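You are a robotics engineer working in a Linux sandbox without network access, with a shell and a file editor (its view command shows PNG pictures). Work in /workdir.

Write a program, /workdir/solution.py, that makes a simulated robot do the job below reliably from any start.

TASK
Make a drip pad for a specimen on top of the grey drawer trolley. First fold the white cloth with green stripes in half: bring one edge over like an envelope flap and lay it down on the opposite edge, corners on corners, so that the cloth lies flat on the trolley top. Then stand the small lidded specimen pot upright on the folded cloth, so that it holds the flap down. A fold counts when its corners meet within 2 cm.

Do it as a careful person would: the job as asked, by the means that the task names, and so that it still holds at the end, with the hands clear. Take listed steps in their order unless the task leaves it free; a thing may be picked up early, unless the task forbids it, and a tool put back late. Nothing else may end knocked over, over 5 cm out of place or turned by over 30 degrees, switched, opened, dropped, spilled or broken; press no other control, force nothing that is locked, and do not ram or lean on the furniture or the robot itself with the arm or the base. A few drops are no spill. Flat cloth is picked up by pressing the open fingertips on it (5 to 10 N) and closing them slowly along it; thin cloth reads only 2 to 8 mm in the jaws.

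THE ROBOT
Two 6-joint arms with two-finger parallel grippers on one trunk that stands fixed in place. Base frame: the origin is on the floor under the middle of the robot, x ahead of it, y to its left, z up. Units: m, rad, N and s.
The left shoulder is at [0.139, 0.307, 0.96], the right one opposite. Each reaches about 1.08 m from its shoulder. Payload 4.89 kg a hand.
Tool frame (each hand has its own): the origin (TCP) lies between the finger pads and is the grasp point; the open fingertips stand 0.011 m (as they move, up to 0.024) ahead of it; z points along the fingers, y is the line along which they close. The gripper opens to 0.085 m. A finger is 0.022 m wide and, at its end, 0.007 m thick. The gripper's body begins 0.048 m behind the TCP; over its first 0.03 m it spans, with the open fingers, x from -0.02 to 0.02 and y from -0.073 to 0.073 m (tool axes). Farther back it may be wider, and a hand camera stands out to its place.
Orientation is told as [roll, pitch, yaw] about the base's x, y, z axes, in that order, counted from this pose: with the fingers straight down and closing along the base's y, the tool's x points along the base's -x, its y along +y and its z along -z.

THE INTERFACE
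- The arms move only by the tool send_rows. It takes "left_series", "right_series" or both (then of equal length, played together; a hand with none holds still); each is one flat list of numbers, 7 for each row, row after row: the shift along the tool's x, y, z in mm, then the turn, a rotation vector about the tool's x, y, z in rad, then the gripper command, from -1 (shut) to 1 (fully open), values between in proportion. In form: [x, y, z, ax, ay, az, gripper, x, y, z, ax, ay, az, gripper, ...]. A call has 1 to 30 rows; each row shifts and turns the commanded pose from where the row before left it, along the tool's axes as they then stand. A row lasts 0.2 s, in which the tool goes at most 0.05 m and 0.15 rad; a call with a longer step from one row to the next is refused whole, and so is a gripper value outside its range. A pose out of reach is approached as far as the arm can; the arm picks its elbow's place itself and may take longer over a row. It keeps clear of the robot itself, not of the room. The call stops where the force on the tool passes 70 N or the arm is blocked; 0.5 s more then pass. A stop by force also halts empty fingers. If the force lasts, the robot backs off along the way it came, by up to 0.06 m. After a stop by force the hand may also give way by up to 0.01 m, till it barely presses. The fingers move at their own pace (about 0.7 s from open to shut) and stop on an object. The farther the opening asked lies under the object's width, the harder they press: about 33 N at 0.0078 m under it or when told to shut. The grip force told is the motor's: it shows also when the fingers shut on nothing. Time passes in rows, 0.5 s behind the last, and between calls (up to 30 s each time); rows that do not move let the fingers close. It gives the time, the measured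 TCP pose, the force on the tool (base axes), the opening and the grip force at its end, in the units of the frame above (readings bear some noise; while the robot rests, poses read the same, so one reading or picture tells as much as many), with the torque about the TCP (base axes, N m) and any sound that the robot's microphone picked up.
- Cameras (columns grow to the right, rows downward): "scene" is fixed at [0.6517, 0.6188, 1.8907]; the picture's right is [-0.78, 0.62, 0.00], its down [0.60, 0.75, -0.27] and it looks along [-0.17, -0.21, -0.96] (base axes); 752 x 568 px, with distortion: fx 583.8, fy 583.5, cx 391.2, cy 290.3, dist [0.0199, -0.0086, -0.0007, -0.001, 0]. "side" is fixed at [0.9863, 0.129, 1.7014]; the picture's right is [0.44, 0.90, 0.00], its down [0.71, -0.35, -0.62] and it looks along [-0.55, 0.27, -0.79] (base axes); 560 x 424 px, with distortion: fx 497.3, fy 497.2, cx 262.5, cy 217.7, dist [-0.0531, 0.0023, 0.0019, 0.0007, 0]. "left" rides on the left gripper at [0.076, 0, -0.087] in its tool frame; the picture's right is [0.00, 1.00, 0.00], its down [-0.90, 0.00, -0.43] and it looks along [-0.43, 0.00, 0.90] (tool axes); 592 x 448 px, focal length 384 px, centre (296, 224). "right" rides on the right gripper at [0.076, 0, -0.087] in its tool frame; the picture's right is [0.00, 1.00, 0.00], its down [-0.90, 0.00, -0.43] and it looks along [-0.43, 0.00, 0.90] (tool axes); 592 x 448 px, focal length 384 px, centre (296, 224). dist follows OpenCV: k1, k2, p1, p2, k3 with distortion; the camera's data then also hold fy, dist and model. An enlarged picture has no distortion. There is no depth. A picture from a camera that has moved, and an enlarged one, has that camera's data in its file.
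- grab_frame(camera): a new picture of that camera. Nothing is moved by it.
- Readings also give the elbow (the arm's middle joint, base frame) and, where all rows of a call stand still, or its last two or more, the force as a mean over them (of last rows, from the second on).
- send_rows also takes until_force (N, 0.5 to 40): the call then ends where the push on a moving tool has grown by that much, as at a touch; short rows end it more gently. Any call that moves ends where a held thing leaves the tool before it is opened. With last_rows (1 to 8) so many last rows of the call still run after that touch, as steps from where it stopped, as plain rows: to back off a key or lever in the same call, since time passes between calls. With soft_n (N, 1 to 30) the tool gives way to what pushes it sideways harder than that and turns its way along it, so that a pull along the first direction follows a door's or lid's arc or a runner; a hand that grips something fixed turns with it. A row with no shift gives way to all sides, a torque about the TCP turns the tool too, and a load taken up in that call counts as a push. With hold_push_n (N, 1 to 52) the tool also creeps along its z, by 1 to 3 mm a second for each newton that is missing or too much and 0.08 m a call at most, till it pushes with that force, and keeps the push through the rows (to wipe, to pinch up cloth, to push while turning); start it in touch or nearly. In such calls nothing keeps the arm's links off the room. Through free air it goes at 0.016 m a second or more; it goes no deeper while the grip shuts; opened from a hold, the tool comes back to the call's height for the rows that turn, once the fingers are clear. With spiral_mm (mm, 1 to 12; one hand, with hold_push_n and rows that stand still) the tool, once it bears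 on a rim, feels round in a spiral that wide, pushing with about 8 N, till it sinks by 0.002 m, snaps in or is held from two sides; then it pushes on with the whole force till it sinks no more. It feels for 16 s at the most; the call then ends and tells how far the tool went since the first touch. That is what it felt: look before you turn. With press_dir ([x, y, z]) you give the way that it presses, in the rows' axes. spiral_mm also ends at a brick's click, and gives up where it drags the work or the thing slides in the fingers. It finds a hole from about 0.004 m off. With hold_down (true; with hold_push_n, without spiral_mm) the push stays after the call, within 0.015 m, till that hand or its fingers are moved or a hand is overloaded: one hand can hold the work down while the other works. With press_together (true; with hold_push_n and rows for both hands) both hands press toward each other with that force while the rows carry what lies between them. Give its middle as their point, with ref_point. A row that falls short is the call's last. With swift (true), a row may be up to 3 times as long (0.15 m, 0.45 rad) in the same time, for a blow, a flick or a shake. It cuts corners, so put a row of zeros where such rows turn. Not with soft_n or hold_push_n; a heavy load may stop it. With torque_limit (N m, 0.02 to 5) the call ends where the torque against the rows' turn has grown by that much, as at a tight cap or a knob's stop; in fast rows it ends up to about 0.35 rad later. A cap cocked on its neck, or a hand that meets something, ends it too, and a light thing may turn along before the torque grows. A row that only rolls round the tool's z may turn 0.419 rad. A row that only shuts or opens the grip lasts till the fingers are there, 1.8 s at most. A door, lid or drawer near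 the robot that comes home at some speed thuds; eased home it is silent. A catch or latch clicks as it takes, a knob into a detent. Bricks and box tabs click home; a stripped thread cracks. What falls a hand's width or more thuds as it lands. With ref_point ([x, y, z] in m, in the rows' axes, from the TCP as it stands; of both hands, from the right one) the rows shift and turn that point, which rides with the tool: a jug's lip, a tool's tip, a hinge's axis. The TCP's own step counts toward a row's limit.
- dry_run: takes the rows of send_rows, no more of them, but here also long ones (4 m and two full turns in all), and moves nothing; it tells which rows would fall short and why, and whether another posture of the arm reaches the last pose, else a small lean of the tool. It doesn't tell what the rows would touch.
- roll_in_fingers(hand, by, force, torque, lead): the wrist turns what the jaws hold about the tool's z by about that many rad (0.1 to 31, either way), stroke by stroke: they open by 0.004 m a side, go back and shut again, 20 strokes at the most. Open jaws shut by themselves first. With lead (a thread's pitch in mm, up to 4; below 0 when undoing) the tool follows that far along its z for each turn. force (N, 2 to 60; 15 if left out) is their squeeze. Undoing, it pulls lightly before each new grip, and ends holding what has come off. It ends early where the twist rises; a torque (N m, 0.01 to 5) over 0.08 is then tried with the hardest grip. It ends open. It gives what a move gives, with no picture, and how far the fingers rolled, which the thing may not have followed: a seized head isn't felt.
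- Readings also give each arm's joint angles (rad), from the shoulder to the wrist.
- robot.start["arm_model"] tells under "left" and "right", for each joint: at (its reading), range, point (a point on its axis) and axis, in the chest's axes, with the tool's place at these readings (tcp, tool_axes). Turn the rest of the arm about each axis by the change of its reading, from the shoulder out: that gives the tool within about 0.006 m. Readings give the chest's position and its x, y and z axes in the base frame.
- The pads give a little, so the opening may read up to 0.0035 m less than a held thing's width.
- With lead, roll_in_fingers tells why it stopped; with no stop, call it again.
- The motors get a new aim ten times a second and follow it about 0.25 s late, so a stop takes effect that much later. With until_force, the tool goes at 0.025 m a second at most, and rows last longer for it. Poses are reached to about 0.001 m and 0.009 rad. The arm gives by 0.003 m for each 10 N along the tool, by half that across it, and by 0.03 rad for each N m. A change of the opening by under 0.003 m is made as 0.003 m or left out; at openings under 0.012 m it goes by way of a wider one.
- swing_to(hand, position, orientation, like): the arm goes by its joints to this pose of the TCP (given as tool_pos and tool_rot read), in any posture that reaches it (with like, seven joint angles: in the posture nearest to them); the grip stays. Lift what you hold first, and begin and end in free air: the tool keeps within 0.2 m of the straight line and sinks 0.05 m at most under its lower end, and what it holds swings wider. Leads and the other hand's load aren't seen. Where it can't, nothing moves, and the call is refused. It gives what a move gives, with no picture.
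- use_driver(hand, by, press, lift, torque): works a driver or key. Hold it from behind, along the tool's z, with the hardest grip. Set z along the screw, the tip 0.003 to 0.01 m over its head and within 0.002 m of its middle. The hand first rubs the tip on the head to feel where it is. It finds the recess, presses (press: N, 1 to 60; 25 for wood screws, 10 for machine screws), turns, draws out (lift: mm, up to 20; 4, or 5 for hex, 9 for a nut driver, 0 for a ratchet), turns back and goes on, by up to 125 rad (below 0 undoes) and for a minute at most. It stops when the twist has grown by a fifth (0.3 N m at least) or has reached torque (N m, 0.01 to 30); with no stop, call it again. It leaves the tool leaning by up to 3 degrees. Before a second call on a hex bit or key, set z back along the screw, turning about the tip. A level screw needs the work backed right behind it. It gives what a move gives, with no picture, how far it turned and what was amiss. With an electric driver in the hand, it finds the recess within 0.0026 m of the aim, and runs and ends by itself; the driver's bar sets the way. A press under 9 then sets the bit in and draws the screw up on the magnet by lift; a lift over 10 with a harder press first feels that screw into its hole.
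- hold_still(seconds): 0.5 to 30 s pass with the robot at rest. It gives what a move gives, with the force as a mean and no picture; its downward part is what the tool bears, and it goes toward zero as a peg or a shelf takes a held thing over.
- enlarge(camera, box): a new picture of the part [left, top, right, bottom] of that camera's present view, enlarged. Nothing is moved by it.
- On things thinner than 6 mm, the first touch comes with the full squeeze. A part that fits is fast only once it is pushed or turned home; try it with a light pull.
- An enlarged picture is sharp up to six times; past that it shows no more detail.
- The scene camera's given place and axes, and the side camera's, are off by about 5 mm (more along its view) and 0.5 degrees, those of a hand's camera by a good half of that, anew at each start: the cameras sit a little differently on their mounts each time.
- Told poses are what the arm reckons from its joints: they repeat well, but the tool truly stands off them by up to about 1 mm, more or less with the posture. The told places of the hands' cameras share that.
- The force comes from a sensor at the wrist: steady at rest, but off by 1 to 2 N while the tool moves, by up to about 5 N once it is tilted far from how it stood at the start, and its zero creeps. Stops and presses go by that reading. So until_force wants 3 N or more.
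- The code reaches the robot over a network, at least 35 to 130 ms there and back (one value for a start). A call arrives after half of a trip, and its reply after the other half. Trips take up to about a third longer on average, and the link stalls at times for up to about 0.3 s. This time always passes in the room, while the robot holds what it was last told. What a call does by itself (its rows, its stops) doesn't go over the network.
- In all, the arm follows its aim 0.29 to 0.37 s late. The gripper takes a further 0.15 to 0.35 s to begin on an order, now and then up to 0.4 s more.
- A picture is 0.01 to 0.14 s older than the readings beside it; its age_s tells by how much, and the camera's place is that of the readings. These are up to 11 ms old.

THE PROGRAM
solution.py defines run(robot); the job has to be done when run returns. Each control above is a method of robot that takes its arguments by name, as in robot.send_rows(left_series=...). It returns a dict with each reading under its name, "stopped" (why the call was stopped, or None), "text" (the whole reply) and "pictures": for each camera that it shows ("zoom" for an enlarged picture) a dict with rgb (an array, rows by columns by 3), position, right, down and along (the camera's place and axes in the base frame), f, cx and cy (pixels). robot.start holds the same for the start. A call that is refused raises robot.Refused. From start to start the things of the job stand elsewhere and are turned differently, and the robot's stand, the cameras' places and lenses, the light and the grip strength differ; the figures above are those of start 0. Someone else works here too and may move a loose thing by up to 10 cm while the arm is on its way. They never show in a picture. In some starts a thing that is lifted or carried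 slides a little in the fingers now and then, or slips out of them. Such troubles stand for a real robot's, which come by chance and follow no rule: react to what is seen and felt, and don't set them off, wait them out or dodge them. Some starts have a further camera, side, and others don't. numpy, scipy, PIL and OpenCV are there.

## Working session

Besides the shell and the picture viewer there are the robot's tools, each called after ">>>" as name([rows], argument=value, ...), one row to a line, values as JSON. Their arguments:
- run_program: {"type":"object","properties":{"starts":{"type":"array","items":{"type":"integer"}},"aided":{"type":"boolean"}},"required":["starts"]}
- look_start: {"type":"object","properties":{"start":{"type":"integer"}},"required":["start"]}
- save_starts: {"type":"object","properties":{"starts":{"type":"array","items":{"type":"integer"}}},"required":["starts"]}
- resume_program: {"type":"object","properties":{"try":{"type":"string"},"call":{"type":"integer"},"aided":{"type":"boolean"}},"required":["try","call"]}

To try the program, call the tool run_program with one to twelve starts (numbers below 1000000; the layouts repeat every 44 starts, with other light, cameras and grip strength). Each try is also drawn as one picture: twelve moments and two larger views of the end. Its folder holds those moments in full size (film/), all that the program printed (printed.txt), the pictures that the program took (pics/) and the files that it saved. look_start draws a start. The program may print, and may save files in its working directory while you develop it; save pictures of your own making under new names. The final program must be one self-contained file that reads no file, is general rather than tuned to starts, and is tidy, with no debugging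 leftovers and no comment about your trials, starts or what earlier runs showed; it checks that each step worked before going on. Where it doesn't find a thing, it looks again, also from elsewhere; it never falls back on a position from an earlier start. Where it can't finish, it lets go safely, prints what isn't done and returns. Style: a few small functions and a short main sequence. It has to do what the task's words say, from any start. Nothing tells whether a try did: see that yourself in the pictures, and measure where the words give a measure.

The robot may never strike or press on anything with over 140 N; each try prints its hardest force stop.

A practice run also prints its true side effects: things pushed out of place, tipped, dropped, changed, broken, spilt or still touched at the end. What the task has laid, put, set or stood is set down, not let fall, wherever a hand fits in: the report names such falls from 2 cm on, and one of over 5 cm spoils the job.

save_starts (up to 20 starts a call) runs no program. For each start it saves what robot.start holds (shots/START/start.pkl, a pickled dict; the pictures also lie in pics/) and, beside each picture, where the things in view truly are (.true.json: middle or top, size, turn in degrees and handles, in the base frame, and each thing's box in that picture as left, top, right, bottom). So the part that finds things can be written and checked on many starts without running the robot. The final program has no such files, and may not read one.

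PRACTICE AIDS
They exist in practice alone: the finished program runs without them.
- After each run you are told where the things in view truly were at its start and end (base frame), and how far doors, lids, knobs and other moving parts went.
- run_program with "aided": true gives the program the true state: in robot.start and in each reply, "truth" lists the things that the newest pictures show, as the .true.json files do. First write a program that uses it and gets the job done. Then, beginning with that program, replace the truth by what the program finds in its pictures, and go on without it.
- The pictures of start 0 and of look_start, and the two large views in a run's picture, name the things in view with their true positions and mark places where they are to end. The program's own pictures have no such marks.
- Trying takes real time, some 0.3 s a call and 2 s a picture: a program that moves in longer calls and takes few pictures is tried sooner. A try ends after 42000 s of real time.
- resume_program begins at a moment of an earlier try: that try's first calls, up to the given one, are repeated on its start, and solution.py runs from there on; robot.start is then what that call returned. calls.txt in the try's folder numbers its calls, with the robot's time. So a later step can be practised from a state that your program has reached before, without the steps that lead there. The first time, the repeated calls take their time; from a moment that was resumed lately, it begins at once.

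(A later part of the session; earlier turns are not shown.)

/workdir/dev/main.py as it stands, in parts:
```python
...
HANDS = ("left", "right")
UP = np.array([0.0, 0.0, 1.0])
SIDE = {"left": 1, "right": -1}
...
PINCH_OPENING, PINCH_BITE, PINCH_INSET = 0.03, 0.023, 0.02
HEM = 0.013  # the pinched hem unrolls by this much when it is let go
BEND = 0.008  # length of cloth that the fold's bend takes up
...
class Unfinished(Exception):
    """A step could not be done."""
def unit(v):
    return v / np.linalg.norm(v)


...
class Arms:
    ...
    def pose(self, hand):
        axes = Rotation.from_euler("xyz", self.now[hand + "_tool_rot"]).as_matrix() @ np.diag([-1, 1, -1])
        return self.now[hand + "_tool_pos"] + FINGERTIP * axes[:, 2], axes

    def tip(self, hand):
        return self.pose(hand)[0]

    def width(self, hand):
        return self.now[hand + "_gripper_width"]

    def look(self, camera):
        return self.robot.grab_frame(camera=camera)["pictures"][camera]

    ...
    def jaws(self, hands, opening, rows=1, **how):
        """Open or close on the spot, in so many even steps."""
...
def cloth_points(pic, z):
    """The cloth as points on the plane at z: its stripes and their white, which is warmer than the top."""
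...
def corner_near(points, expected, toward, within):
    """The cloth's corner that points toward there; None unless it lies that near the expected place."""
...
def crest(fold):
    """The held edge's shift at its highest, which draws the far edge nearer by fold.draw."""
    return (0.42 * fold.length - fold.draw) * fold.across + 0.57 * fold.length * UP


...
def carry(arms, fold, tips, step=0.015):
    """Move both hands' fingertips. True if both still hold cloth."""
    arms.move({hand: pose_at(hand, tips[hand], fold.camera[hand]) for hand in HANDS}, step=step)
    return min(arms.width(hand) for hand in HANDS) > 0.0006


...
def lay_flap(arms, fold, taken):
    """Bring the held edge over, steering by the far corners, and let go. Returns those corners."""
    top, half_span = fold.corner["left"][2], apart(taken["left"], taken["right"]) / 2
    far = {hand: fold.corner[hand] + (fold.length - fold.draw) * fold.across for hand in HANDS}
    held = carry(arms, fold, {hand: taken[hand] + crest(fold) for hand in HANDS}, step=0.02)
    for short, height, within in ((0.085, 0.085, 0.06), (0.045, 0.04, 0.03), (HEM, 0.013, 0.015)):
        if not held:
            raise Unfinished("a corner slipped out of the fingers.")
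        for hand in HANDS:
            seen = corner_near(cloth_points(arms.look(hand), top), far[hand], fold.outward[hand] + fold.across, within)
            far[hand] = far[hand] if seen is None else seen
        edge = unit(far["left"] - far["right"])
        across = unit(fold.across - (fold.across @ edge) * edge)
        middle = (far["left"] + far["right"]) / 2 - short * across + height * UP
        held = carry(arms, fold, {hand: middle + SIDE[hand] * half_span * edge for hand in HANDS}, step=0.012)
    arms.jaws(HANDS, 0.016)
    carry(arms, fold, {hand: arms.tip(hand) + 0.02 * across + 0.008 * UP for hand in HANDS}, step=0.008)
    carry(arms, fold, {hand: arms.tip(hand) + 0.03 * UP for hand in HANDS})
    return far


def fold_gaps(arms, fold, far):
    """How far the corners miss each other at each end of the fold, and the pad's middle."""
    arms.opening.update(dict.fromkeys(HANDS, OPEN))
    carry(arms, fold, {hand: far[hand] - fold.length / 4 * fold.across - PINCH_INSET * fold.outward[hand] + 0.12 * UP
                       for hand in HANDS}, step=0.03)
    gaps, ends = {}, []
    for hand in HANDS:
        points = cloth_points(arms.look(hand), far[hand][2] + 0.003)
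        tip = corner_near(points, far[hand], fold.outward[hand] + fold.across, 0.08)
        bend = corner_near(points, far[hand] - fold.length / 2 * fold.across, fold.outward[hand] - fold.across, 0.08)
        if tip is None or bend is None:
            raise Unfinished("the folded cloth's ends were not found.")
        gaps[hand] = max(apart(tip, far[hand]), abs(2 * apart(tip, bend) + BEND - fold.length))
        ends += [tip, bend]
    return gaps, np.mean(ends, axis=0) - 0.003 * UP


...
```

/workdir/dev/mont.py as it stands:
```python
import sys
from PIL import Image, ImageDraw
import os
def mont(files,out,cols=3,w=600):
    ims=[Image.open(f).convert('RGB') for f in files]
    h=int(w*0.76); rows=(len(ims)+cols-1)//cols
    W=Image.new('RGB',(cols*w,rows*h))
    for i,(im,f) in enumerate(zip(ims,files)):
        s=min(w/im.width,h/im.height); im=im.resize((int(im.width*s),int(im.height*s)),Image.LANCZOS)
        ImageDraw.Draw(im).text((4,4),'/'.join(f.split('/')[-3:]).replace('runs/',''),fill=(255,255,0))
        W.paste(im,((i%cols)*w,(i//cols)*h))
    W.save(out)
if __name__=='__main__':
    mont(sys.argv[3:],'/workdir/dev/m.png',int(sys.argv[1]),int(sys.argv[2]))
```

```bash
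cd /workdir && cat dev/e3.py; for d in runs/005_* runs/006_*; do echo == $d; grep -E "gaps" $d/printed.txt | cut -c1-220 | tail -2; grep -o "w0\.[0-9]*" $d/printed.txt | tail -14 | tr '\n' ' '; echo; done 2>/dev/null | head -80
```

```text
def run(robot):
    b = Bot(robot); T = things(robot.start)
    C = np.array(T['cleaning cloth']['own_corners']); mid = C.mean(0)
    key = round(T['sample trolley top']['top'][0], 3)
    # left corner, its target, right corner, its target
    iL, tL, iR, tR = {0.595: (0, 3, 1, 2), 0.478: (0, 1, 3, 2), 0.95: (0, 3, 1, 2), 0.935: (2, 1, 3, 0)}[key]
    def gaps():
        for t in b.last.get('truth', []):
            if 'cloth' in t['name']:
                C = np.array(t['own_corners']); print('    ', t['own_corners'], t['top_z'], 'gaps', (C[iL] - C[tL]).round(3), (C[iR] - C[tR]).round(3)); return C
    W, IN = 0.03, 0.016
    e = unit((C[iL] - C[iR]) * [1, 1, 0]); d = unit((C[tL] + C[tR] - C[iL] - C[iR]) * [1, 1, 0]); d = unit(d - e * (d @ e))
    out = {'left': e, 'right': -e}
    g = {h: c - out[h] * 0.02 + d * (IN - W / 2) for h, c in zip(out, (C[iL], C[iR]))}
    r = robot.dry_run(left_series=[0, 300, 0, 0, 0, 0, 1], right_series=[0, 0, 0, 0, 0, 0, 1]); print({k: v for k, v in r.items()})
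    r = robot.dry_run(left_series=[-900, 0, 0, 0, 0, 0, 1]); print({k: v for k, v in r.items()})
    go(b, {h: posed(h, p + UP * 0.1, out[h], e) for h, p in g.items()}, 'high', width=W)
    Q = {h: posed(h, p + UP * 0.02, out[h], e)[1] for h, p in g.items()}
    go(b, {h: (p + UP * 0.02 - 0.024 * Q[h][:, 2], Q[h]) for h, p in g.items()}, 'above')
    for h in g:
        go(b, {h: (b.pose(h)[0] - UP * 0.03, Q[h])}, 'touch', step=0.005, until_force=3)
    b.jaws(g, W, n=2, hold_push_n=7); brief(b, 'press')
    snap(b, 'left', 'a_left'); snap(b, 'right', 'a_right')
    b.jaws(g, 0.0, n=6, hold_push_n=7); brief(b, 'closed'); gaps()
    p0 = {h: tipof(b, h) for h in g}
    go(b, {h: posed(h, p0[h] + UP * 0.05, out[h]) for h in g}, 'lift', step=0.015)
    go(b, {h: posed(h, p0[h] + UP * 0.18 - d * 0.01, out[h]) for h in g}, 'top', step=0.02)
    snap(b, 'left', 'c_left'); snap(b, 'right', 'c_right'); gaps()
    go(b, {h: posed(h, p0[h] + UP * 0.08 + d * 0.08, out[h]) for h in g}, 'half', step=0.015)
    snap(b, 'left', 'd_left'); snap(b, 'right', 'd_right'); C = gaps()
    e = unit((C[tL] - C[tR]) * [1, 1, 0]); d = unit(d - e * (d @ e)); out = {'left': e, 'right': -e}
    half = np.linalg.norm(p0['left'] - p0['right']) / 2; m = (C[tL] + C[tR]) / 2
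    go(b, {h: posed(h, m + out[h] * half - d * 0.006 + UP * 0.014, out[h]) for h in g}, 'down', step=0.01)
    snap(b, 'left', 'e_left'); snap(b, 'right', 'e_right'); gaps()
    b.jaws(g, 0.016, n=1); brief(b, 'open')
    go(b, {h: posed(h, tipof(b, h) + d * 0.025 + UP * 0.008, out[h]) for h in g}, 'wipe', step=0.008)
    go(b, {h: posed(h, tipof(b, h) + UP * 0.03, out[h]) for h in g}, 'up')
    go(b, {h: posed(h, tipof(b, h) + UP * 0.1 - d * 0.1, out[h]) for h in g}, 'back', width=0.085)
    snap(b, 'left', 'f_left'); snap(b, 'right', 'f_right'); gaps()
== runs/005_start13
      [[0.76, 0.191, 0.949], [0.758, -0.105, 0.944], [0.801, -0.11, 0.917], [0.788, 0.193, 0.917]] top 0.956 open 0.53 gaps [0.043 0.051]
      [[0.78, 0.192, 0.927], [0.789, -0.107, 0.918], [0.801, -0.11, 0.917], [0.788, 0.193, 0.916]] top 0.929 open 0.53 gaps [0.014 0.012]
w0.002 w0.0009 w0.002 w0.0009 w0.002 w0.0009 w0.002 w0.0009 w0.02 w0.0197 w0.02 w0.0197 w0.0853 w0.0853 
== runs/005_start22
      [[0.768, 0.17, 0.934], [0.574, -0.042, 0.917], [0.778, -0.122, 0.917], [0.818, 0.178, 0.917]] top 0.939 open 0.6 gaps [0.053 0.219]
      [[0.786, 0.167, 0.927], [0.575, -0.04, 0.917], [0.778, -0.122, 0.917], [0.818, 0.178, 0.917]] top 0.933 open 0.6 gaps [0.035 0.219]
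w0.0019 w0.0 w0.0019 w0.0 w0.0019 w0.0 w0.0019 w0.0 w0.0197 w0.0199 w0.0197 w0.0199 w0.0852 w0.0852 
== runs/005_start40
      [[0.81, 0.178, 0.928], [0.811, -0.122, 0.927], [0.815, -0.125, 0.917], [0.827, 0.178, 0.917]] top 0.936 open 0.51 gaps [0.02  0.011]
      [[0.829, 0.177, 0.926], [0.817, -0.122, 0.918], [0.815, -0.125, 0.916], [0.827, 0.178, 0.916]] top 0.93 open 0.52 gaps [0.01  0.004]
w0.0023 w0.0013 w0.0023 w0.0013 w0.0023 w0.0013 w0.0023 w0.0013 w0.0203 w0.02 w0.0203 w0.02 w0.0853 w0.0848 
== runs/006_start0
     [[0.544, 0.541, 0.916], [0.764, 0.356, 0.96], [0.787, 0.368, 0.953], [0.58, 0.56, 0.917]] 0.96 gaps [-0.036 -0.019 -0.001] [-0.023 -0.012  0.007]
     [[0.544, 0.541, 0.916], [0.775, 0.366, 0.937], [0.791, 0.367, 0.949], [0.58, 0.56, 0.917]] 0.949 gaps [-0.036 -0.019 -0.001] [-0.016 -0.001 -0.012]
w0.0 w0.0012 w0.0 w0.0016 w0.0 w0.0012 w0.016 w0.0164 w0.016 w0.0164 w0.016 w0.0164 w0.0852 w0.0852 
== runs/006_start10
     [[0.946, 0.213, 0.935], [0.947, -0.078, 0.938], [0.963, -0.087, 0.917], [0.954, 0.215, 0.917]] 0.938 gaps [-0.008 -0.002  0.018] [-0.016  0.009  0.021]
     [[0.96, 0.212, 0.923], [0.959, -0.085, 0.922], [0.963, -0.087, 0.917], [0.953, 0.215, 0.916]] 0.93 gaps [ 0.007 -0.003  0.007] [-0.004  0.002  0.005]
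w0.0015 w0.0019 w0.0015 w0.0019 w0.0015 w0.0019 w0.0163 w0.0159 w0.0163 w0.0159 w0.0163 w0.0159 w0.0851 w0.0851 
== runs/006_start18
     [[0.412, -0.526, 0.981], [0.381, -0.568, 0.918], [0.603, -0.775, 0.917], [0.626, -0.72, 0.979]] 0.99 gaps [0.031 0.042 0.063] [0.023 0.055 0.062]
     [[0.369, -0.588, 0.916], [0.381, -0.568, 0.918], [0.603, -0.775, 0.916], [0.594, -0.77, 0.93]] 0.931 gaps [-0.012 -0.02  -0.002] [-0.009  0.005  0.014]
w0.0011 w0.0015 w0.0011 w0.0015 w0.0011 w0.0015 w0.0163 w0.0156 w0.0163 w0.0156 w0.0163 w0.0156 w0.0851 w0.0851 
== runs/006_start23
     [[0.943, -0.287, 0.917], [0.935, 0.015, 0.918], [0.898, 0.011, 0.947], [0.908, -0.277, 0.961]] 0.97 gaps [-0.037 -0.004  0.029] [-0.035  0.01   0.044]
     [[0.943, -0.287, 0.917], [0.935, 0.015, 0.918], [0.937, 0.016, 0.926], [0.933, -0.282, 0.928]] 0.928 gaps [0.002 0.001 0.008] [-0.01   0.005  0.011]
w0.0019 w0.0025 w0.0019 w0.0025 w0.0019 w0.0025 w0.0161 w0.0155 w0.0161 w0.0155 w0.0161 w0.0155 w0.0853 w0.0849 
```

```bash
cd /workdir && python3 - <<'EOF'
import re
s=open('dev/main.py').read()
old=s[s.index("    for short, height, within in ((0.085"):s.index("def fold_gaps")]
new='''    radius = fold.length / 2 - HEM
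    arc = [(fold.length / 2 - radius * np.cos(angle), radius * np.sin(angle)) for angle in (1.1, 0.6, 0.25)]
    for (short, height), within in zip(arc + [(HEM, RELEASE_HEIGHT)], (0.06, 0.03, 0.02, 0.015)):
        if not held:
            raise Unfinished("a corner slipped out of the fingers.")
        for hand in HANDS:
            seen = corner_near(cloth_points(arms.look(hand), top), far[hand], fold.outward[hand] + fold.across, within)
            far[hand] = far[hand] if seen is None else seen
        edge = unit(far["left"] - far["right"])
        across = unit(fold.across - (fold.across @ edge) * edge)
        middle = (far["left"] + far["right"]) / 2 - short * across + height * UP
        held = carry(arms, fold, {hand: middle + SIDE[hand] * half_span * edge for hand in HANDS}, step=0.012)
    release(arms, fold, across)
    return far


def release(arms, fold, across):
    arms.jaws(HANDS, 0.016)
    carry(arms, fold, {hand: arms.tip(hand) + 0.02 * across + 0.008 * UP for hand in HANDS}, step=0.008)
    carry(arms, fold, {hand: arms.tip(hand) + 0.03 * UP for hand in HANDS})


'''
s=s.replace(old,new).replace("HEM = 0.013  #","RELEASE_HEIGHT = 0.013\nHEM = 0.021  #")
open('dev/main.py','w').write(s)
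EOF
cat > dev/x1.py <<'EOF'


# ---- experiment: bite and release
_R = {}
def _cloth(arms, cam="left"):
    z = arms.robot.grab_frame(camera=cam)
    for t in z["truth"]:
        if "cloth" in t["name"]: return np.array(t["own_corners"]), t["top_z"]
_touch = touch_corners
def touch_corners(arms, fold):
    r = _touch(arms, fold)
    if r is not None:
        C, _ = _cloth(arms)
        i = {h: int(np.argmin(np.linalg.norm(C - arms.tip(h), axis=1))) for h in HANDS}
        j = {h: [k for k in ((i[h] + 1) % 4, (i[h] - 1) % 4) if k not in i.values()][0] for h in HANDS}
        _R.update(i=i, j=j, bite={h: (arms.tip(h) - C[i[h]]) @ fold.across + 0.015 for h in HANDS}, tries=_R.get("tries", 0) + 1)
    return r
def release(arms, fold, across):
    out = {h: f"RES {h[0]} c{_R['i'][h]} try{_R['tries']} bite {1000 * _R['bite'][h]:.0f} w {1000 * arms.width(h):.1f} ln {np.degrees(np.arccos(min(1, -arms.pose(h)[1][2, 2]))):.0f} {_R['style']}" for h in HANDS}
    def note(tag):
        C, top = _cloth(arms)
        for h in HANDS:
            A = np.array([across, fold.outward[h], UP]); d = 1000 * A @ (C[_R['i'][h]] - C[_R['j'][h]])
            if tag == "held": out[h] += f" short {1000 * (C[_R['j'][h]] - arms.tip(h)) @ across:.0f}"
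            out[h] += f" {tag} ({d[0]:.0f},{d[1]:.0f},{d[2]:.0f})"
            if tag == "end": out[h] += f" |{np.linalg.norm(d):.0f}| top {top}"
    note("held")
    opening, forward, rise = {"A": (0.016, 0.02, 0.008), "B": (0.04, 0.04, 0.003)}[_R["style"]]
    arms.jaws(HANDS, opening); note("open")
    carry(arms, fold, {hand: arms.tip(hand) + forward * across + rise * UP for hand in HANDS}, step=0.008)
    carry(arms, fold, {hand: arms.tip(hand) + 0.03 * UP for hand in HANDS}); note("end")
    for h in HANDS: print(out[h])
def stand_pot(arms, pad): pass
_run2 = run
def run(robot):
    global PINCH_BITE, HEM, RELEASE_HEIGHT
    k = int(robot.start["pictures"]["scene"]["rgb"].astype(np.int64).sum()) % 6
    PINCH_BITE, HEM = [(0.015, 0.014), (0.018, 0.018), (0.021, 0.021)][k % 3]
    _R["style"] = "AB"[k // 3]
    _run2(robot)
EOF
cat dev/main.py dev/dbg.py dev/x1.py > solution.py
```

```text
(no output)
```

>>> run_program(starts=[1,3,5,7,8,9,11,12,14,16,19,20], aided=true)

```text
start 1: the program ran to its end; ended at 41 s after 38 calls; force stops 0; side effects: none; picture: runs/011_start1/film.png
truly, at the start (base frame, m): cleaning cloth middle [0.763, -0.091, 0.916], its own corners [[0.602, 0.062, 0.917], [0.611, -0.24, 0.918], [0.914, -0.238, 0.917], [0.906, 0.064, 0.917]], 100% lying open; sample trolley top top [0.762, -0.09, 0.915], turned -90.0 degrees; urine pot middle [0.76, -0.315, 0.949], turned 0.0 degrees; top sample trolley drawer middle [0.656, -0.09, 0.783], slid to 0.0 (shut 0.0, open 0.355)
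truly, at the end (base frame, m): cleaning cloth middle [0.692, -0.161, 0.921], its own corners [[0.528, -0.109, 0.918], [0.785, -0.239, 0.934], [0.767, -0.29, 0.943], [0.783, -0.014, 0.917]], 58% lying open; sample trolley top top [0.762, -0.09, 0.915], turned -90.0 degrees; urine pot middle [0.76, -0.315, 0.949], turned 0.0 degrees
truly, parts that move: top sample trolley drawer slides from 0 (shut) to 355 (open) mm: 0 at the start, 0 to 0 on the way, 0 at the end; second sample trolley drawer slides from 0 (shut) to 355 (open) mm: 0 at the start, 0 to 0 on the way, 0 at the end
RES l c0 try1 bite 13 w 0.8 ln 0 B short 38 held (-261,-86,1) open (-262,-86,1) end (-262,-86,1) |276| top 0.943
RES r c1 try1 bite 18 w 2.5 ln 0 B short -3 held (-3,-39,-11) open (-3,-40,-3) end (22,-50,-9) |56| top 0.943
Not done: the folded cloth's ends were not found.

start 3: the program ran to its end; ended at 129 s after 111 calls; force stops 0; side effects: none; picture: runs/011_start3/film.png
truly, at the start (base frame, m): cleaning cloth middle [0.763, -0.028, 0.916], its own corners [[0.602, 0.125, 0.917], [0.611, -0.177, 0.918], [0.914, -0.175, 0.917], [0.906, 0.127, 0.917]], 100% lying open; sample trolley top top [0.762, -0.027, 0.915], turned -90.0 degrees; urine pot middle [0.76, -0.252, 0.949], turned 0.0 degrees
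truly, at the end (base frame, m): cleaning cloth middle [0.738, -0.031, 0.916], its own corners [[0.579, 0.117, 0.922], [0.595, -0.179, 0.918], [0.89, -0.176, 0.917], [0.879, 0.127, 0.917]], 100% lying open; sample trolley top top [0.762, -0.027, 0.915], turned -90.0 degrees; urine pot middle [0.76, -0.252, 0.949], turned 0.0 degrees
truly, parts that move: top sample trolley drawer slides from 0 (shut) to 355 (open) mm: 0 at the start, 0 to 0 on the way, 0 at the end; second sample trolley drawer slides from 0 (shut) to 355 (open) mm: 0 at the start, 0 to 0 on the way, 0 at the end
Not done: the cloth's corners could not be picked up.

start 5: the program ran to its end; ended at 46 s after 40 calls; force stops 0; side effects: none; picture: runs/011_start5/film.png
truly, at the start (base frame, m): cleaning cloth middle [0.878, 0.024, 0.916], its own corners [[0.717, 0.177, 0.917], [0.726, -0.125, 0.918], [1.029, -0.123, 0.917], [1.021, 0.179, 0.917]], 100% lying open; sample trolley top top [0.877, 0.025, 0.915], turned -90.0 degrees; urine pot middle [0.875, -0.2, 0.949], turned 0.0 degrees; cool box lid middle [0.749, 0.67, 1.175], turned to -0.0 degrees (shut 0.0, open 105.0); cool box middle [0.75, 0.67, 0.994], turned -90.0 degrees; top sample trolley drawer middle [0.771, 0.025, 0.783], slid to 0.0 (shut 0.0, open 0.355)
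truly, at the end (base frame, m): cleaning cloth middle [0.813, 0.004, 0.917], its own corners [[0.906, 0.153, 0.919], [0.892, -0.14, 0.923], [0.879, -0.141, 0.916], [0.865, 0.161, 0.916]], 53% lying open; sample trolley top top [0.877, 0.025, 0.915], turned -90.0 degrees; urine pot middle [0.875, -0.2, 0.949], turned 0.0 degrees
truly, parts that move: cool box lid turns from 0 (shut) to 105 (open) degrees: -0 at the start, -0 to -0 on the way, -0 at the end; top sample trolley drawer slides from 0 (shut) to 355 (open) mm: 0 at the start, 0 to 0 on the way, 0 at the end; second sample trolley drawer slides from 0 (shut) to 355 (open) mm: 0 at the start, 0 to 0 on the way, 0 at the end
RES l c0 try1 bite 18 w 1.5 ln 4 B short 19 held (-19,-7,19) open (-9,-9,20) end (40,-9,3) |42| top 0.93
RES r c1 try1 bite 24 w 2.7 ln 8 B short 15 held (-17,-3,11) open (-4,-8,23) end (13,-1,7) |15| top 0.93
Not done: the corners miss each other by about 0.041 m.
The pot stands on the folded cloth.

start 7: the program ran to its end; ended at 45 s after 40 calls; force stops 0; side effects: none; picture: runs/011_start7/film.png
truly, at the start (base frame, m): cleaning cloth middle [0.763, 0.098, 0.916], its own corners [[0.602, 0.251, 0.917], [0.611, -0.051, 0.918], [0.914, -0.049, 0.917], [0.906, 0.253, 0.917]], 100% lying open; sample trolley top top [0.762, 0.099, 0.915], turned -90.0 degrees; urine pot middle [0.76, -0.126, 0.949], turned 0.0 degrees; cool box lid middle [0.749, 0.67, 1.175], turned to -0.0 degrees (shut 0.0, open 105.0); cool box middle [0.75, 0.67, 0.994], turned -90.0 degrees; top sample trolley drawer middle [0.656, 0.099, 0.783], slid to 0.0 (shut 0.0, open 0.355); cool box handle middle [0.886, 0.673, 1.074], turned to -96.0 degrees (shut -96.0, open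 96.0)
truly, at the end (base frame, m): cleaning cloth middle [0.697, 0.079, 0.917], its own corners [[0.79, 0.226, 0.916], [0.775, -0.065, 0.916], [0.762, -0.068, 0.916], [0.754, 0.235, 0.916]], 53% lying open; sample trolley top top [0.762, 0.099, 0.915], turned -90.0 degrees; urine pot middle [0.76, -0.126, 0.949], turned 0.0 degrees
truly, parts that move: cool box lid turns from 0 (shut) to 105 (open) degrees: -0 at the start, -0 to -0 on the way, -0 at the end; top sample trolley drawer slides from 0 (shut) to 355 (open) mm: 0 at the start, 0 to 0 on the way, 0 at the end; cool box handle turns from -96 (shut) to 96 (open) degrees: -96 at the start, -96 to -96 on the way, -96 at the end; second sample trolley drawer slides from 0 (shut) to 355 (open) mm: 0 at the start, 0 to 0 on the way, 0 at the end
RES l c0 try1 bite 18 w 1.6 ln 0 A short 20 held (-20,-7,19) open (-23,-8,11) end (36,-10,0) |37| top 0.931
RES r c1 try1 bite 20 w 2.4 ln 0 A short 19 held (-19,-6,26) open (-15,-7,27) end (13,-3,0) |13| top 0.931
Not done: the corners miss each other by about 0.034 m.
The pot stands on the folded cloth.

start 8: the program ran to its end; ended at 77 s after 64 calls; force stops 0; side effects: none; picture: runs/011_start8/film.png
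truly, at the start (base frame, m): cleaning cloth middle [0.786, -0.026, 0.916], its own corners [[0.625, 0.127, 0.917], [0.634, -0.175, 0.918], [0.937, -0.173, 0.917], [0.929, 0.129, 0.917]], 100% lying open; sample trolley top top [0.785, -0.025, 0.915], turned -90.0 degrees; urine pot middle [0.783, -0.25, 0.949], turned 0.0 degrees; top sample trolley drawer middle [0.679, -0.025, 0.783], slid to 0.0 (shut 0.0, open 0.355)
truly, at the end (base frame, m): cleaning cloth middle [0.702, -0.047, 0.917], its own corners [[0.795, 0.103, 0.916], [0.787, -0.191, 0.92], [0.771, -0.188, 0.916], [0.742, 0.113, 0.917]], 55% lying open; sample trolley top top [0.785, -0.025, 0.915], turned -90.0 degrees; urine pot middle [0.783, -0.25, 0.949], turned 0.0 degrees; cool box lid middle [0.699, 0.62, 1.175], turned to -0.0 degrees (shut 0.0, open 105.0)
truly, parts that move: top sample trolley drawer slides from 0 (shut) to 355 (open) mm: 0 at the start, 0 to 0 on the way, 0 at the end; cool box lid turns from 0 (shut) to 105 (open) degrees: -0 at the start, -0 to -0 on the way, -0 at the end; second sample trolley drawer slides from 0 (shut) to 355 (open) mm: 0 at the start, 0 to 0 on the way, 0 at the end
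RES l c0 try2 bite 17 w 1.2 ln 0 B short 16 held (-16,-6,8) open (-28,-22,5) end (52,-13,-1) |53| top 0.93
RES r c1 try2 bite 17 w 7.1 ln 0 B short 11 held (-16,-2,23) open (0,0,24) end (16,4,4) |17| top 0.93
Not done: the corners miss each other by about 0.050 m.
The pot stands on the folded cloth.

start 9: the program ran to its end; ended at 88 s after 69 calls; force stops 0; side effects: none; picture: runs/011_start9/film.png
truly, at the start (base frame, m): cleaning cloth middle [0.757, 0.024, 0.916], its own corners [[0.596, 0.177, 0.917], [0.605, -0.125, 0.918], [0.908, -0.123, 0.917], [0.9, 0.179, 0.917]], 100% lying open; sample trolley top top [0.756, 0.025, 0.915], turned -90.0 degrees; urine pot middle [0.754, -0.2, 0.949], turned 0.0 degrees; top sample trolley drawer middle [0.65, 0.025, 0.783], slid to 0.0 (shut 0.0, open 0.355)
truly, at the end (base frame, m): cleaning cloth middle [0.746, 0.006, 0.917], its own corners [[0.841, 0.152, 0.916], [0.826, -0.135, 0.916], [0.811, -0.136, 0.916], [0.793, 0.166, 0.916]], 54% lying open; sample trolley top top [0.756, 0.025, 0.915], turned -90.0 degrees; urine pot middle [0.754, -0.2, 0.949], turned 0.0 degrees; cool box lid middle [0.699, 0.67, 1.175], turned to -0.0 degrees (shut 0.0, open 105.0)
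truly, parts that move: top sample trolley drawer slides from 0 (shut) to 355 (open) mm: 0 at the start, 0 to 0 on the way, 0 at the end; second sample trolley drawer slides from 0 (shut) to 355 (open) mm: 0 at the start, 0 to 0 on the way, 0 at the end; cool box lid turns from 0 (shut) to 105 (open) degrees: -0 at the start, -0 to -0 on the way, -0 at the end
RES l c0 try2 bite 18 w 2.0 ln 0 A short 14 held (-14,-9,11) open (-20,-16,18) end (47,-17,0) |50| top 0.931
RES r c1 try2 bite 18 w 2.3 ln 0 A short 12 held (-12,-14,32) open (-5,-10,30) end (15,-0,0) |15| top 0.931
Not done: the corners miss each other by about 0.071 m.
The pot stands on the folded cloth.

start 11: the program ran to its end; ended at 44 s after 40 calls; force stops 0; side effects: none; picture: runs/011_start11/film.png
truly, at the start (base frame, m): cleaning cloth middle [0.846, -0.026, 0.916], its own corners [[0.685, 0.127, 0.917], [0.694, -0.175, 0.918], [0.997, -0.173, 0.917], [0.989, 0.129, 0.917]], 100% lying open; sample trolley top top [0.845, -0.025, 0.915], turned -90.0 degrees; urine pot middle [0.843, -0.25, 0.949], turned 0.0 degrees
truly, at the end (base frame, m): cleaning cloth middle [0.774, -0.032, 0.917], its own corners [[0.853, 0.121, 0.925], [0.842, -0.174, 0.932], [0.841, -0.179, 0.917], [0.829, 0.124, 0.916]], 53% lying open; sample trolley top top [0.845, -0.025, 0.915], turned -90.0 degrees; urine pot middle [0.843, -0.25, 0.949], turned 0.0 degrees
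truly, parts that move: top sample trolley drawer slides from 0 (shut) to 355 (open) mm: 0 at the start, 0 to 0 on the way, 0 at the end; second sample trolley drawer slides from 0 (shut) to 355 (open) mm: 0 at the start, 0 to 0 on the way, 0 at the end
RES l c0 try1 bite 26 w 2.1 ln 2 B short 20 held (-21,-0,13) open (-19,-13,31) end (24,-4,9) |26| top 0.932
RES r c1 try1 bite 24 w 2.1 ln 1 B short 21 held (-30,-10,5) open (-23,-15,21) end (1,-5,15) |16| top 0.932
Not done: the corners miss each other by about 0.027 m.
The pot stands on the folded cloth.

start 12: the program ran to its end; ended at 46 s after 40 calls; force stops 0; side effects: none; picture: runs/011_start12/film.png
truly, at the start (base frame, m): cleaning cloth middle [0.813, 0.076, 0.916], its own corners [[0.652, 0.229, 0.917], [0.661, -0.073, 0.918], [0.964, -0.071, 0.917], [0.956, 0.231, 0.917]], 100% lying open; sample trolley top top [0.812, 0.077, 0.915], turned -90.0 degrees; urine pot middle [0.81, -0.148, 0.949], turned 0.0 degrees; top sample trolley drawer middle [0.706, 0.077, 0.783], slid to 0.0 (shut 0.0, open 0.355)
truly, at the end (base frame, m): cleaning cloth middle [0.733, 0.074, 0.917], its own corners [[0.815, 0.226, 0.925], [0.794, -0.065, 0.935], [0.797, -0.075, 0.917], [0.794, 0.228, 0.916]], 52% lying open; sample trolley top top [0.812, 0.077, 0.915], turned -90.0 degrees; urine pot middle [0.81, -0.148, 0.949], turned 0.0 degrees
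truly, parts that move: top sample trolley drawer slides from 0 (shut) to 355 (open) mm: 0 at the start, 0 to 0 on the way, 0 at the end; second sample trolley drawer slides from 0 (shut) to 355 (open) mm: 0 at the start, 0 to 0 on the way, 0 at the end
RES l c0 try1 bite 27 w 2.9 ln 0 B short 20 held (-23,-0,13) open (-17,-7,30) end (21,-3,9) |23| top 0.936
RES r c1 try1 bite 20 w 2.4 ln 1 B short 22 held (-32,-14,4) open (-24,-20,17) end (-3,-10,18) |21| top 0.936
Not done: the corners miss each other by about 0.023 m.
The pot stands on the folded cloth.

start 14: the program ran to its end; ended at 46 s after 40 calls; force stops 0; side effects: none; picture: runs/011_start14/film.png
truly, at the start (base frame, m): cleaning cloth middle [0.881, 0.024, 0.916], its own corners [[0.72, 0.177, 0.917], [0.729, -0.125, 0.918], [1.032, -0.123, 0.917], [1.024, 0.179, 0.917]], 100% lying open; sample trolley top top [0.88, 0.025, 0.915], turned -90.0 degrees; urine pot middle [0.878, -0.2, 0.949], turned 0.0 degrees
truly, at the end (base frame, m): cleaning cloth middle [0.818, 0.024, 0.917], its own corners [[0.894, 0.177, 0.925], [0.901, -0.121, 0.916], [0.887, -0.121, 0.916], [0.871, 0.181, 0.916]], 53% lying open; sample trolley top top [0.88, 0.025, 0.915], turned -90.0 degrees; urine pot middle [0.878, -0.2, 0.949], turned 0.0 degrees
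truly, parts that move: top sample trolley drawer slides from 0 (shut) to 355 (open) mm: 0 at the start, 0 to 0 on the way, 0 at the end
RES l c0 try1 bite 20 w 2.9 ln 4 B short 20 held (-20,-2,11) open (-16,-12,26) end (23,-5,9) |25| top 0.931
RES r c1 try1 bite 17 w 2.0 ln 8 B short 20 held (-22,-7,21) open (-5,-2,25) end (14,0,0) |14| top 0.931
Not done: the corners miss each other by about 0.035 m.
The pot stands on the folded cloth.

start 16: the program ran to its end; ended at 46 s after 40 calls; force stops 0; side effects: none; picture: runs/011_start16/film.png
truly, at the start (base frame, m): cleaning cloth middle [0.763, -0.118, 0.916], its own corners [[0.602, 0.035, 0.917], [0.611, -0.267, 0.918], [0.914, -0.265, 0.917], [0.906, 0.037, 0.917]], 100% lying open; sample trolley top top [0.762, -0.117, 0.915], turned -90.0 degrees; urine pot middle [0.76, -0.342, 0.949], turned 0.0 degrees
truly, at the end (base frame, m): cleaning cloth middle [0.693, -0.113, 0.917], its own corners [[0.764, 0.042, 0.925], [0.777, -0.258, 0.918], [0.764, -0.26, 0.916], [0.751, 0.042, 0.916]], 52% lying open; sample trolley top top [0.762, -0.117, 0.915], turned -90.0 degrees; urine pot middle [0.76, -0.342, 0.949], turned 0.0 degrees; cool box lid middle [0.749, 0.62, 1.175], turned to -0.0 degrees (shut 0.0, open 105.0)
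truly, parts that move: cool box lid turns from 0 (shut) to 105 (open) degrees: -0 at the start, -0 to -0 on the way, -0 at the end; top sample trolley drawer slides from 0 (shut) to 355 (open) mm: 0 at the start, 0 to 0 on the way, 0 at the end; second sample trolley drawer slides from 0 (shut) to 355 (open) mm: 0 at the start, 0 to 0 on the way, 0 at the end
RES l c0 try1 bite 19 w 2.2 ln 0 B short 15 held (-15,-4,11) open (-5,-4,22) end (13,-0,9) |16| top 0.931
RES r c1 try1 bite 17 w 1.4 ln 0 B short 14 held (-15,-1,17) open (4,-4,19) end (13,-2,2) |13| top 0.931
The pot stands on the folded cloth.

start 19: the program ran to its end; ended at 49 s after 40 calls; force stops 0; side effects: none; picture: runs/011_start19/film.png
truly, at the start (base frame, m): cleaning cloth middle [0.875, 0.074, 0.916], its own corners [[0.714, 0.227, 0.917], [0.723, -0.075, 0.918], [1.026, -0.073, 0.917], [1.018, 0.229, 0.917]], 100% lying open; sample trolley top top [0.874, 0.075, 0.915], turned -90.0 degrees; urine pot middle [0.872, -0.15, 0.949], turned 0.0 degrees
truly, at the end (base frame, m): cleaning cloth middle [0.801, 0.07, 0.917], its own corners [[0.881, 0.223, 0.925], [0.871, -0.072, 0.931], [0.868, -0.076, 0.916], [0.852, 0.226, 0.916]], 53% lying open; sample trolley top top [0.874, 0.075, 0.915], turned -90.0 degrees; urine pot middle [0.872, -0.15, 0.949], turned 0.0 degrees
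truly, parts that move: top sample trolley drawer slides from 0 (shut) to 355 (open) mm: 0 at the start, 0 to 0 on the way, 0 at the end; second sample trolley drawer slides from 0 (shut) to 355 (open) mm: 0 at the start, 0 to 0 on the way, 0 at the end
RES l c0 try1 bite 25 w 2.9 ln 1 A short 20 held (-22,-1,13) open (-28,-7,2) end (29,-4,9) |30| top 0.931
RES r c1 try1 bite 24 w 1.9 ln 9 A short 20 held (-27,-9,4) open (-28,-8,7) end (3,-4,15) |16| top 0.931
Not done: the corners miss each other by about 0.033 m.
The pot stands on the folded cloth.

start 20: the program ran to its end; ended at 48 s after 45 calls; force stops 0; side effects: none; picture: runs/011_start20/film.png
truly, at the start (base frame, m): cleaning cloth middle [0.893, 0.074, 0.916], its own corners [[0.732, 0.227, 0.917], [0.741, -0.075, 0.918], [1.044, -0.073, 0.917], [1.036, 0.229, 0.917]], 100% lying open; sample trolley top top [0.892, 0.075, 0.915], turned -90.0 degrees; urine pot middle [0.89, -0.15, 0.949], turned 0.0 degrees
truly, at the end (base frame, m): cleaning cloth middle [0.807, 0.062, 0.917], its own corners [[0.887, 0.216, 0.925], [0.883, -0.079, 0.932], [0.877, -0.082, 0.916], [0.853, 0.22, 0.916]], 53% lying open; sample trolley top top [0.892, 0.075, 0.915], turned -90.0 degrees; urine pot middle [0.89, -0.15, 0.949], turned 0.0 degrees
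truly, parts that move: top sample trolley drawer slides from 0 (shut) to 355 (open) mm: 0 at the start, 0 to 0 on the way, 0 at the end; second sample trolley drawer slides from 0 (shut) to 355 (open) mm: 0 at the start, 0 to 0 on the way, 0 at the end
RES l c0 try1 bite 24 w 2.3 ln 1 A short 21 held (-20,-3,12) open (-22,-3,3) end (34,-5,9) |35| top 0.932
RES r c1 try1 bite 25 w 2.3 ln 9 A short 21 held (-28,-7,5) open (-28,-2,6) end (6,-3,16) |17| top 0.932
Not done: the corners miss each other by about 0.036 m.
The pot stands on the folded cloth.
```

```bash
cd /workdir; grep -H RES runs/011_*/printed.txt | sed 's/runs.011_//; s/.printed.txt:RES//' | sort -k6 -n
```

```text
start1 l c0 try1 bite 13 w 0.8 ln 0 B short 38 held (-261,-86,1) open (-262,-86,1) end (-262,-86,1) |276| top 0.943
start14 r c1 try1 bite 17 w 2.0 ln 8 B short 20 held (-22,-7,21) open (-5,-2,25) end (14,0,0) |14| top 0.931
start16 r c1 try1 bite 17 w 1.4 ln 0 B short 14 held (-15,-1,17) open (4,-4,19) end (13,-2,2) |13| top 0.931
start8 l c0 try2 bite 17 w 1.2 ln 0 B short 16 held (-16,-6,8) open (-28,-22,5) end (52,-13,-1) |53| top 0.93
start8 r c1 try2 bite 17 w 7.1 ln 0 B short 11 held (-16,-2,23) open (0,0,24) end (16,4,4) |17| top 0.93
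start1 r c1 try1 bite 18 w 2.5 ln 0 B short -3 held (-3,-39,-11) open (-3,-40,-3) end (22,-50,-9) |56| top 0.943
start5 l c0 try1 bite 18 w 1.5 ln 4 B short 19 held (-19,-7,19) open (-9,-9,20) end (40,-9,3) |42| top 0.93
start7 l c0 try1 bite 18 w 1.6 ln 0 A short 20 held (-20,-7,19) open (-23,-8,11) end (36,-10,0) |37| top 0.931
start9 l c0 try2 bite 18 w 2.0 ln 0 A short 14 held (-14,-9,11) open (-20,-16,18) end (47,-17,0) |50| top 0.931
start9 r c1 try2 bite 18 w 2.3 ln 0 A short 12 held (-12,-14,32) open (-5,-10,30) end (15,-0,0) |15| top 0.931
start16 l c0 try1 bite 19 w 2.2 ln 0 B short 15 held (-15,-4,11) open (-5,-4,22) end (13,-0,9) |16| top 0.931
start12 r c1 try1 bite 20 w 2.4 ln 1 B short 22 held (-32,-14,4) open (-24,-20,17) end (-3,-10,18) |21| top 0.936
start14 l c0 try1 bite 20 w 2.9 ln 4 B short 20 held (-20,-2,11) open (-16,-12,26) end (23,-5,9) |25| top 0.931
start7 r c1 try1 bite 20 w 2.4 ln 0 A short 19 held (-19,-6,26) open (-15,-7,27) end (13,-3,0) |13| top 0.931
start11 r c1 try1 bite 24 w 2.1 ln 1 B short 21 held (-30,-10,5) open (-23,-15,21) end (1,-5,15) |16| top 0.932
start19 r c1 try1 bite 24 w 1.9 ln 9 A short 20 held (-27,-9,4) open (-28,-8,7) end (3,-4,15) |16| top 0.931
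start20 l c0 try1 bite 24 w 2.3 ln 1 A short 21 held (-20,-3,12) open (-22,-3,3) end (34,-5,9) |35| top 0.932
start5 r c1 try1 bite 24 w 2.7 ln 8 B short 15 held (-17,-3,11) open (-4,-8,23) end (13,-1,7) |15| top 0.93
start19 l c0 try1 bite 25 w 2.9 ln 1 A short 20 held (-22,-1,13) open (-28,-7,2) end (29,-4,9) |30| top 0.931
start20 r c1 try1 bite 25 w 2.3 ln 9 A short 21 held (-28,-7,5) open (-28,-2,6) end (6,-3,16) |17| top 0.932
start11 l c0 try1 bite 26 w 2.1 ln 2 B short 20 held (-21,-0,13) open (-19,-13,31) end (24,-4,9) |26| top 0.932
start12 l c0 try1 bite 27 w 2.9 ln 0 B short 20 held (-23,-0,13) open (-17,-7,30) end (21,-3,9) |23| top 0.936
```

```bash
cd /workdir && ls runs/011_start20/pics | grep png | tr '\n' ' '; grep -A45 "> lay_flap" runs/011_start20/log.txt | grep -E "TRUE|t=" | cut -c1-170
```

```text
000_left.png 000_right.png 000_scene.png 000_side.png 001_scene.png 004_left.png 008_left.png 009_right.png 012_left.png 013_right.png 018_left.png 019_right.png 020_left.png 026_left.png 027_right.png 030_left.png 031_right.png 033_left.png 034_right.png 036_left.png 037_right.png 040_left.png 042_left.png 045_left.png 048_left.png 049_right.png 051_scene.png     #22 t=30.1  L [0.716 0.209 1.1  ] ln0 F[-0. -1. -0.] w2.3 el1.34 R [ 0.724 -0.053  1.099] ln4 F[ 0.  0. -0.] w2.3 el1.31
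          TRUE cloth [[0.714, 0.225, 1.1], [0.717, -0.067, 1.093], [0.87, -0.08, 0.917], [0.86, 0.222, 0.917]] top 1.108 open 0.52
    #25 t=32.5  L [0.762 0.199 1.041] ln0 F[-0. -1.  0.] w2.3 el1.32 R [ 0.772 -0.062  1.041] ln5 F[-0.  0.  1.] w2.3 el1.29
          TRUE cloth [[0.761, 0.216, 1.041], [0.765, -0.076, 1.034], [0.877, -0.082, 0.917], [0.854, 0.22, 0.917]] top 1.049 open 0.51
          TRUE cloth [[0.761, 0.216, 1.041], [0.765, -0.076, 1.035], [0.877, -0.082, 0.917], [0.854, 0.22, 0.917]] top 1.05 open 0.51
    #28 t=35.0  L [0.81  0.198 0.995] ln1 F[-0. -1.  0.] w2.3 el1.28 R [ 0.828 -0.064  0.995] ln9 F[-0.  1.  0.] w2.3 el1.26
          TRUE cloth [[0.808, 0.215, 0.994], [0.822, -0.078, 0.988], [0.877, -0.082, 0.917], [0.854, 0.22, 0.917]] top 1.004 open 0.47
          TRUE cloth [[0.808, 0.214, 0.994], [0.821, -0.078, 0.988], [0.877, -0.082, 0.917], [0.854, 0.22, 0.917]] top 1.004 open 0.47
    #31 t=37.2  L [0.83  0.199 0.951] ln1 F[-0. -1.  0.] w2.3 el1.27 R [ 0.85  -0.062  0.951] ln9 F[0. 1. 1.] w2.3 el1.24
          TRUE cloth [[0.829, 0.216, 0.951], [0.843, -0.076, 0.944], [0.877, -0.082, 0.917], [0.854, 0.22, 0.917]] top 0.959 open 0.47
          TRUE cloth [[0.829, 0.216, 0.95], [0.843, -0.076, 0.944], [0.877, -0.082, 0.917], [0.854, 0.22, 0.917]] top 0.96 open 0.47
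    #34 t=38.7  L [0.834 0.199 0.929] ln1 F[ 0. -0. -0.] w2.3 el1.26 R [ 0.854 -0.062  0.929] ln9 F[0. 0. 1.] w2.3 el1.23
          TRUE cloth [[0.833, 0.216, 0.929], [0.848, -0.076, 0.922], [0.877, -0.082, 0.917], [0.853, 0.22, 0.917]] top 0.938 open 0.47
    #36 t=40.3  L [0.834 0.199 0.929] ln1 F[ 0. -0.  1.] w16.3 el1.26 R [ 0.854 -0.062  0.929] ln9 F[0. 0. 1.] w15.6 el1.23
          TRUE cloth [[0.831, 0.216, 0.919], [0.849, -0.08, 0.923], [0.877, -0.081, 0.917], [0.853, 0.22, 0.916]] top 0.935 open 0.47
    #38 t=41.7  L [0.853 0.201 0.937] ln3 F[-0. -0.  0.] w16.3 el1.25 R [ 0.875 -0.06   0.937] ln12 F[-0.  0.  0.] w15.6 el1.22
    #39 t=43.0  L [0.854 0.2   0.966] ln5 F[-0.  0. -0.] w16.3 el1.26 R [ 0.874 -0.06   0.966] ln13 F[-0.  0.  0.] w15.6 el1.23
          TRUE cloth [[0.887, 0.216, 0.925], [0.883, -0.079, 0.932], [0.877, -0.082, 0.916], [0.853, 0.22, 0.916]] top 0.932 open 0.53
    #41 t=44.6  L [0.772 0.201 1.036] ln0 F[-0. -0. -0.] w85.1 el1.31 R [ 0.796 -0.064  1.036] ln8 F[0. 0. 0.] w85.1 el1.28
```

```bash
cd /workdir && python3 dev/mont.py 4 480 runs/011_start20/pics/{026_left,030_left,033_left,036_left,040_left,042_left,045_left,048_left,027_right,031_right,034_right,037_right}.png
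```

```text
(no output)
```

View /workdir/dev/m.png

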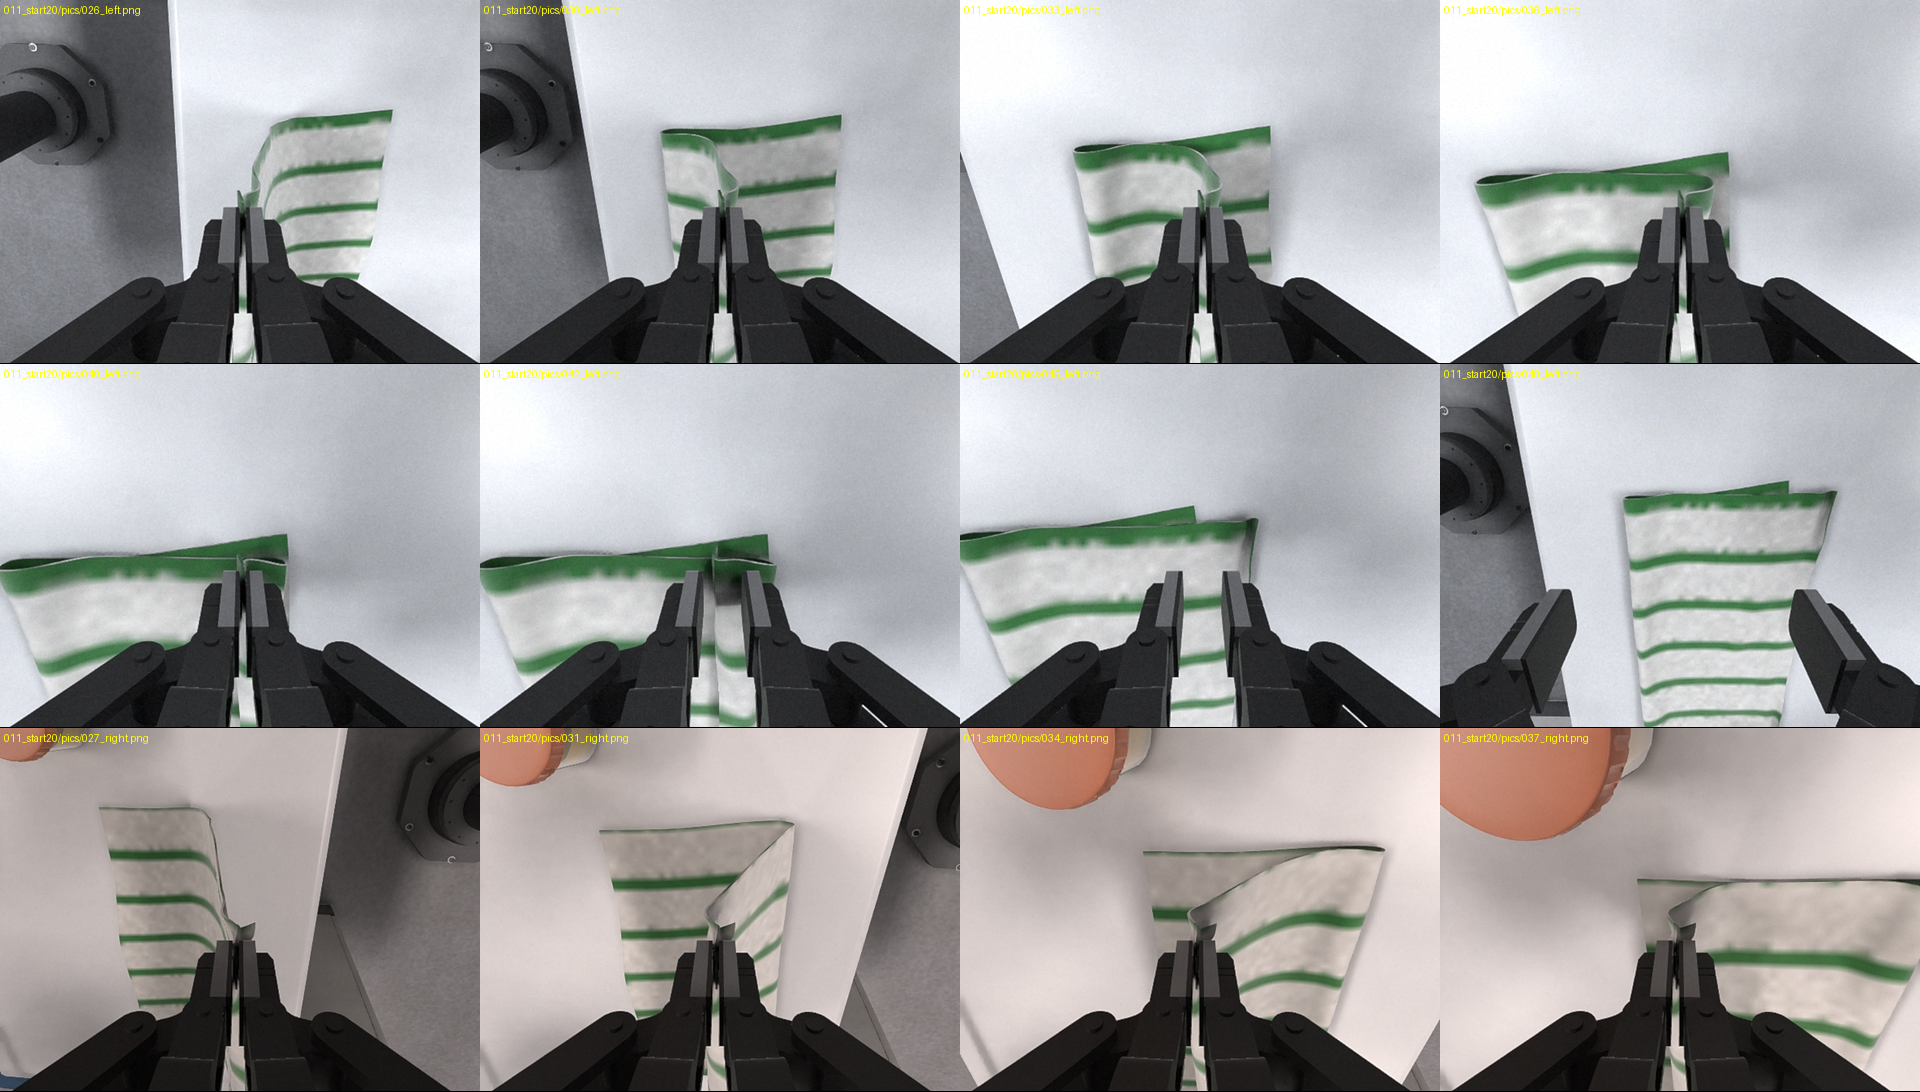

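```bash
cd /workdir && python3 - <<'EOF'
s=open('dev/main.py').read()
s=s.replace("return (0.42 * fold.length - fold.draw) * fold.across + 0.57 * fold.length * UP","return (0.3 * fold.length - fold.draw) * fold.across + 0.42 * fold.length * UP")
old=s[s.index("    radius = fold.length / 2 - HEM"):s.index("        if not held:")]
s=s.replace(old,"    for (short, height), within in zip(PATH + [(HEM, RELEASE_HEIGHT)], (0.06, 0.03, 0.03, 0.02, 0.02, 0.02)):\n")
s=s.replace("RELEASE_HEIGHT = 0.013\n","RELEASE_HEIGHT = 0.013\nPATH = [(0.15, 0.10), (0.085, 0.08), (0.045, 0.05), (0.028, 0.025)]\n")
s=s.replace("> 0.0006","> 0.0012")
open('dev/main.py','w').write(s)
x=open('dev/x1.py').read()
x=x[:x.index("_run2 = run")]
x=x.replace('''{_R['style']}" for h in HANDS}''','''{_R['tag']}" for h in HANDS}''').replace(' note("open")','')
x+='''_plan = plan_fold
def plan_fold(arms, corners): return _plan(arms, corners)._replace(length=0.303)
_run2 = run
def run(robot):
    global PINCH_BITE, HEM, PINCH_INSET, PATH
    k = int(robot.start["pictures"]["scene"]["rgb"].astype(np.int64).sum()) % 8
    PINCH_BITE, HEM = 0.021, 0.021
    PINCH_INSET = [0.011, 0.011, 0.035, 0.05][k % 4]
    if k // 4: PATH = [(0.15, 0.10), (0.085, 0.095), (0.05, 0.062), (0.028, 0.025)]
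    _R["style"] = "A"; _R["tag"] = f"inset {PINCH_INSET} path{k // 4}"
    _run2(robot)
'''
open('dev/x1.py','w').write(x)
EOF
cat > dev/res.sh <<'EOF'
#!/bin/bash
cd /workdir; grep -H RES runs/$1_*/printed.txt | sed "s/runs.$1_//; s/.printed.txt:RES//"
EOF
chmod +x dev/res.sh; cat dev/main.py dev/dbg.py dev/x1.py > solution.py
```

```text
(no output)
```

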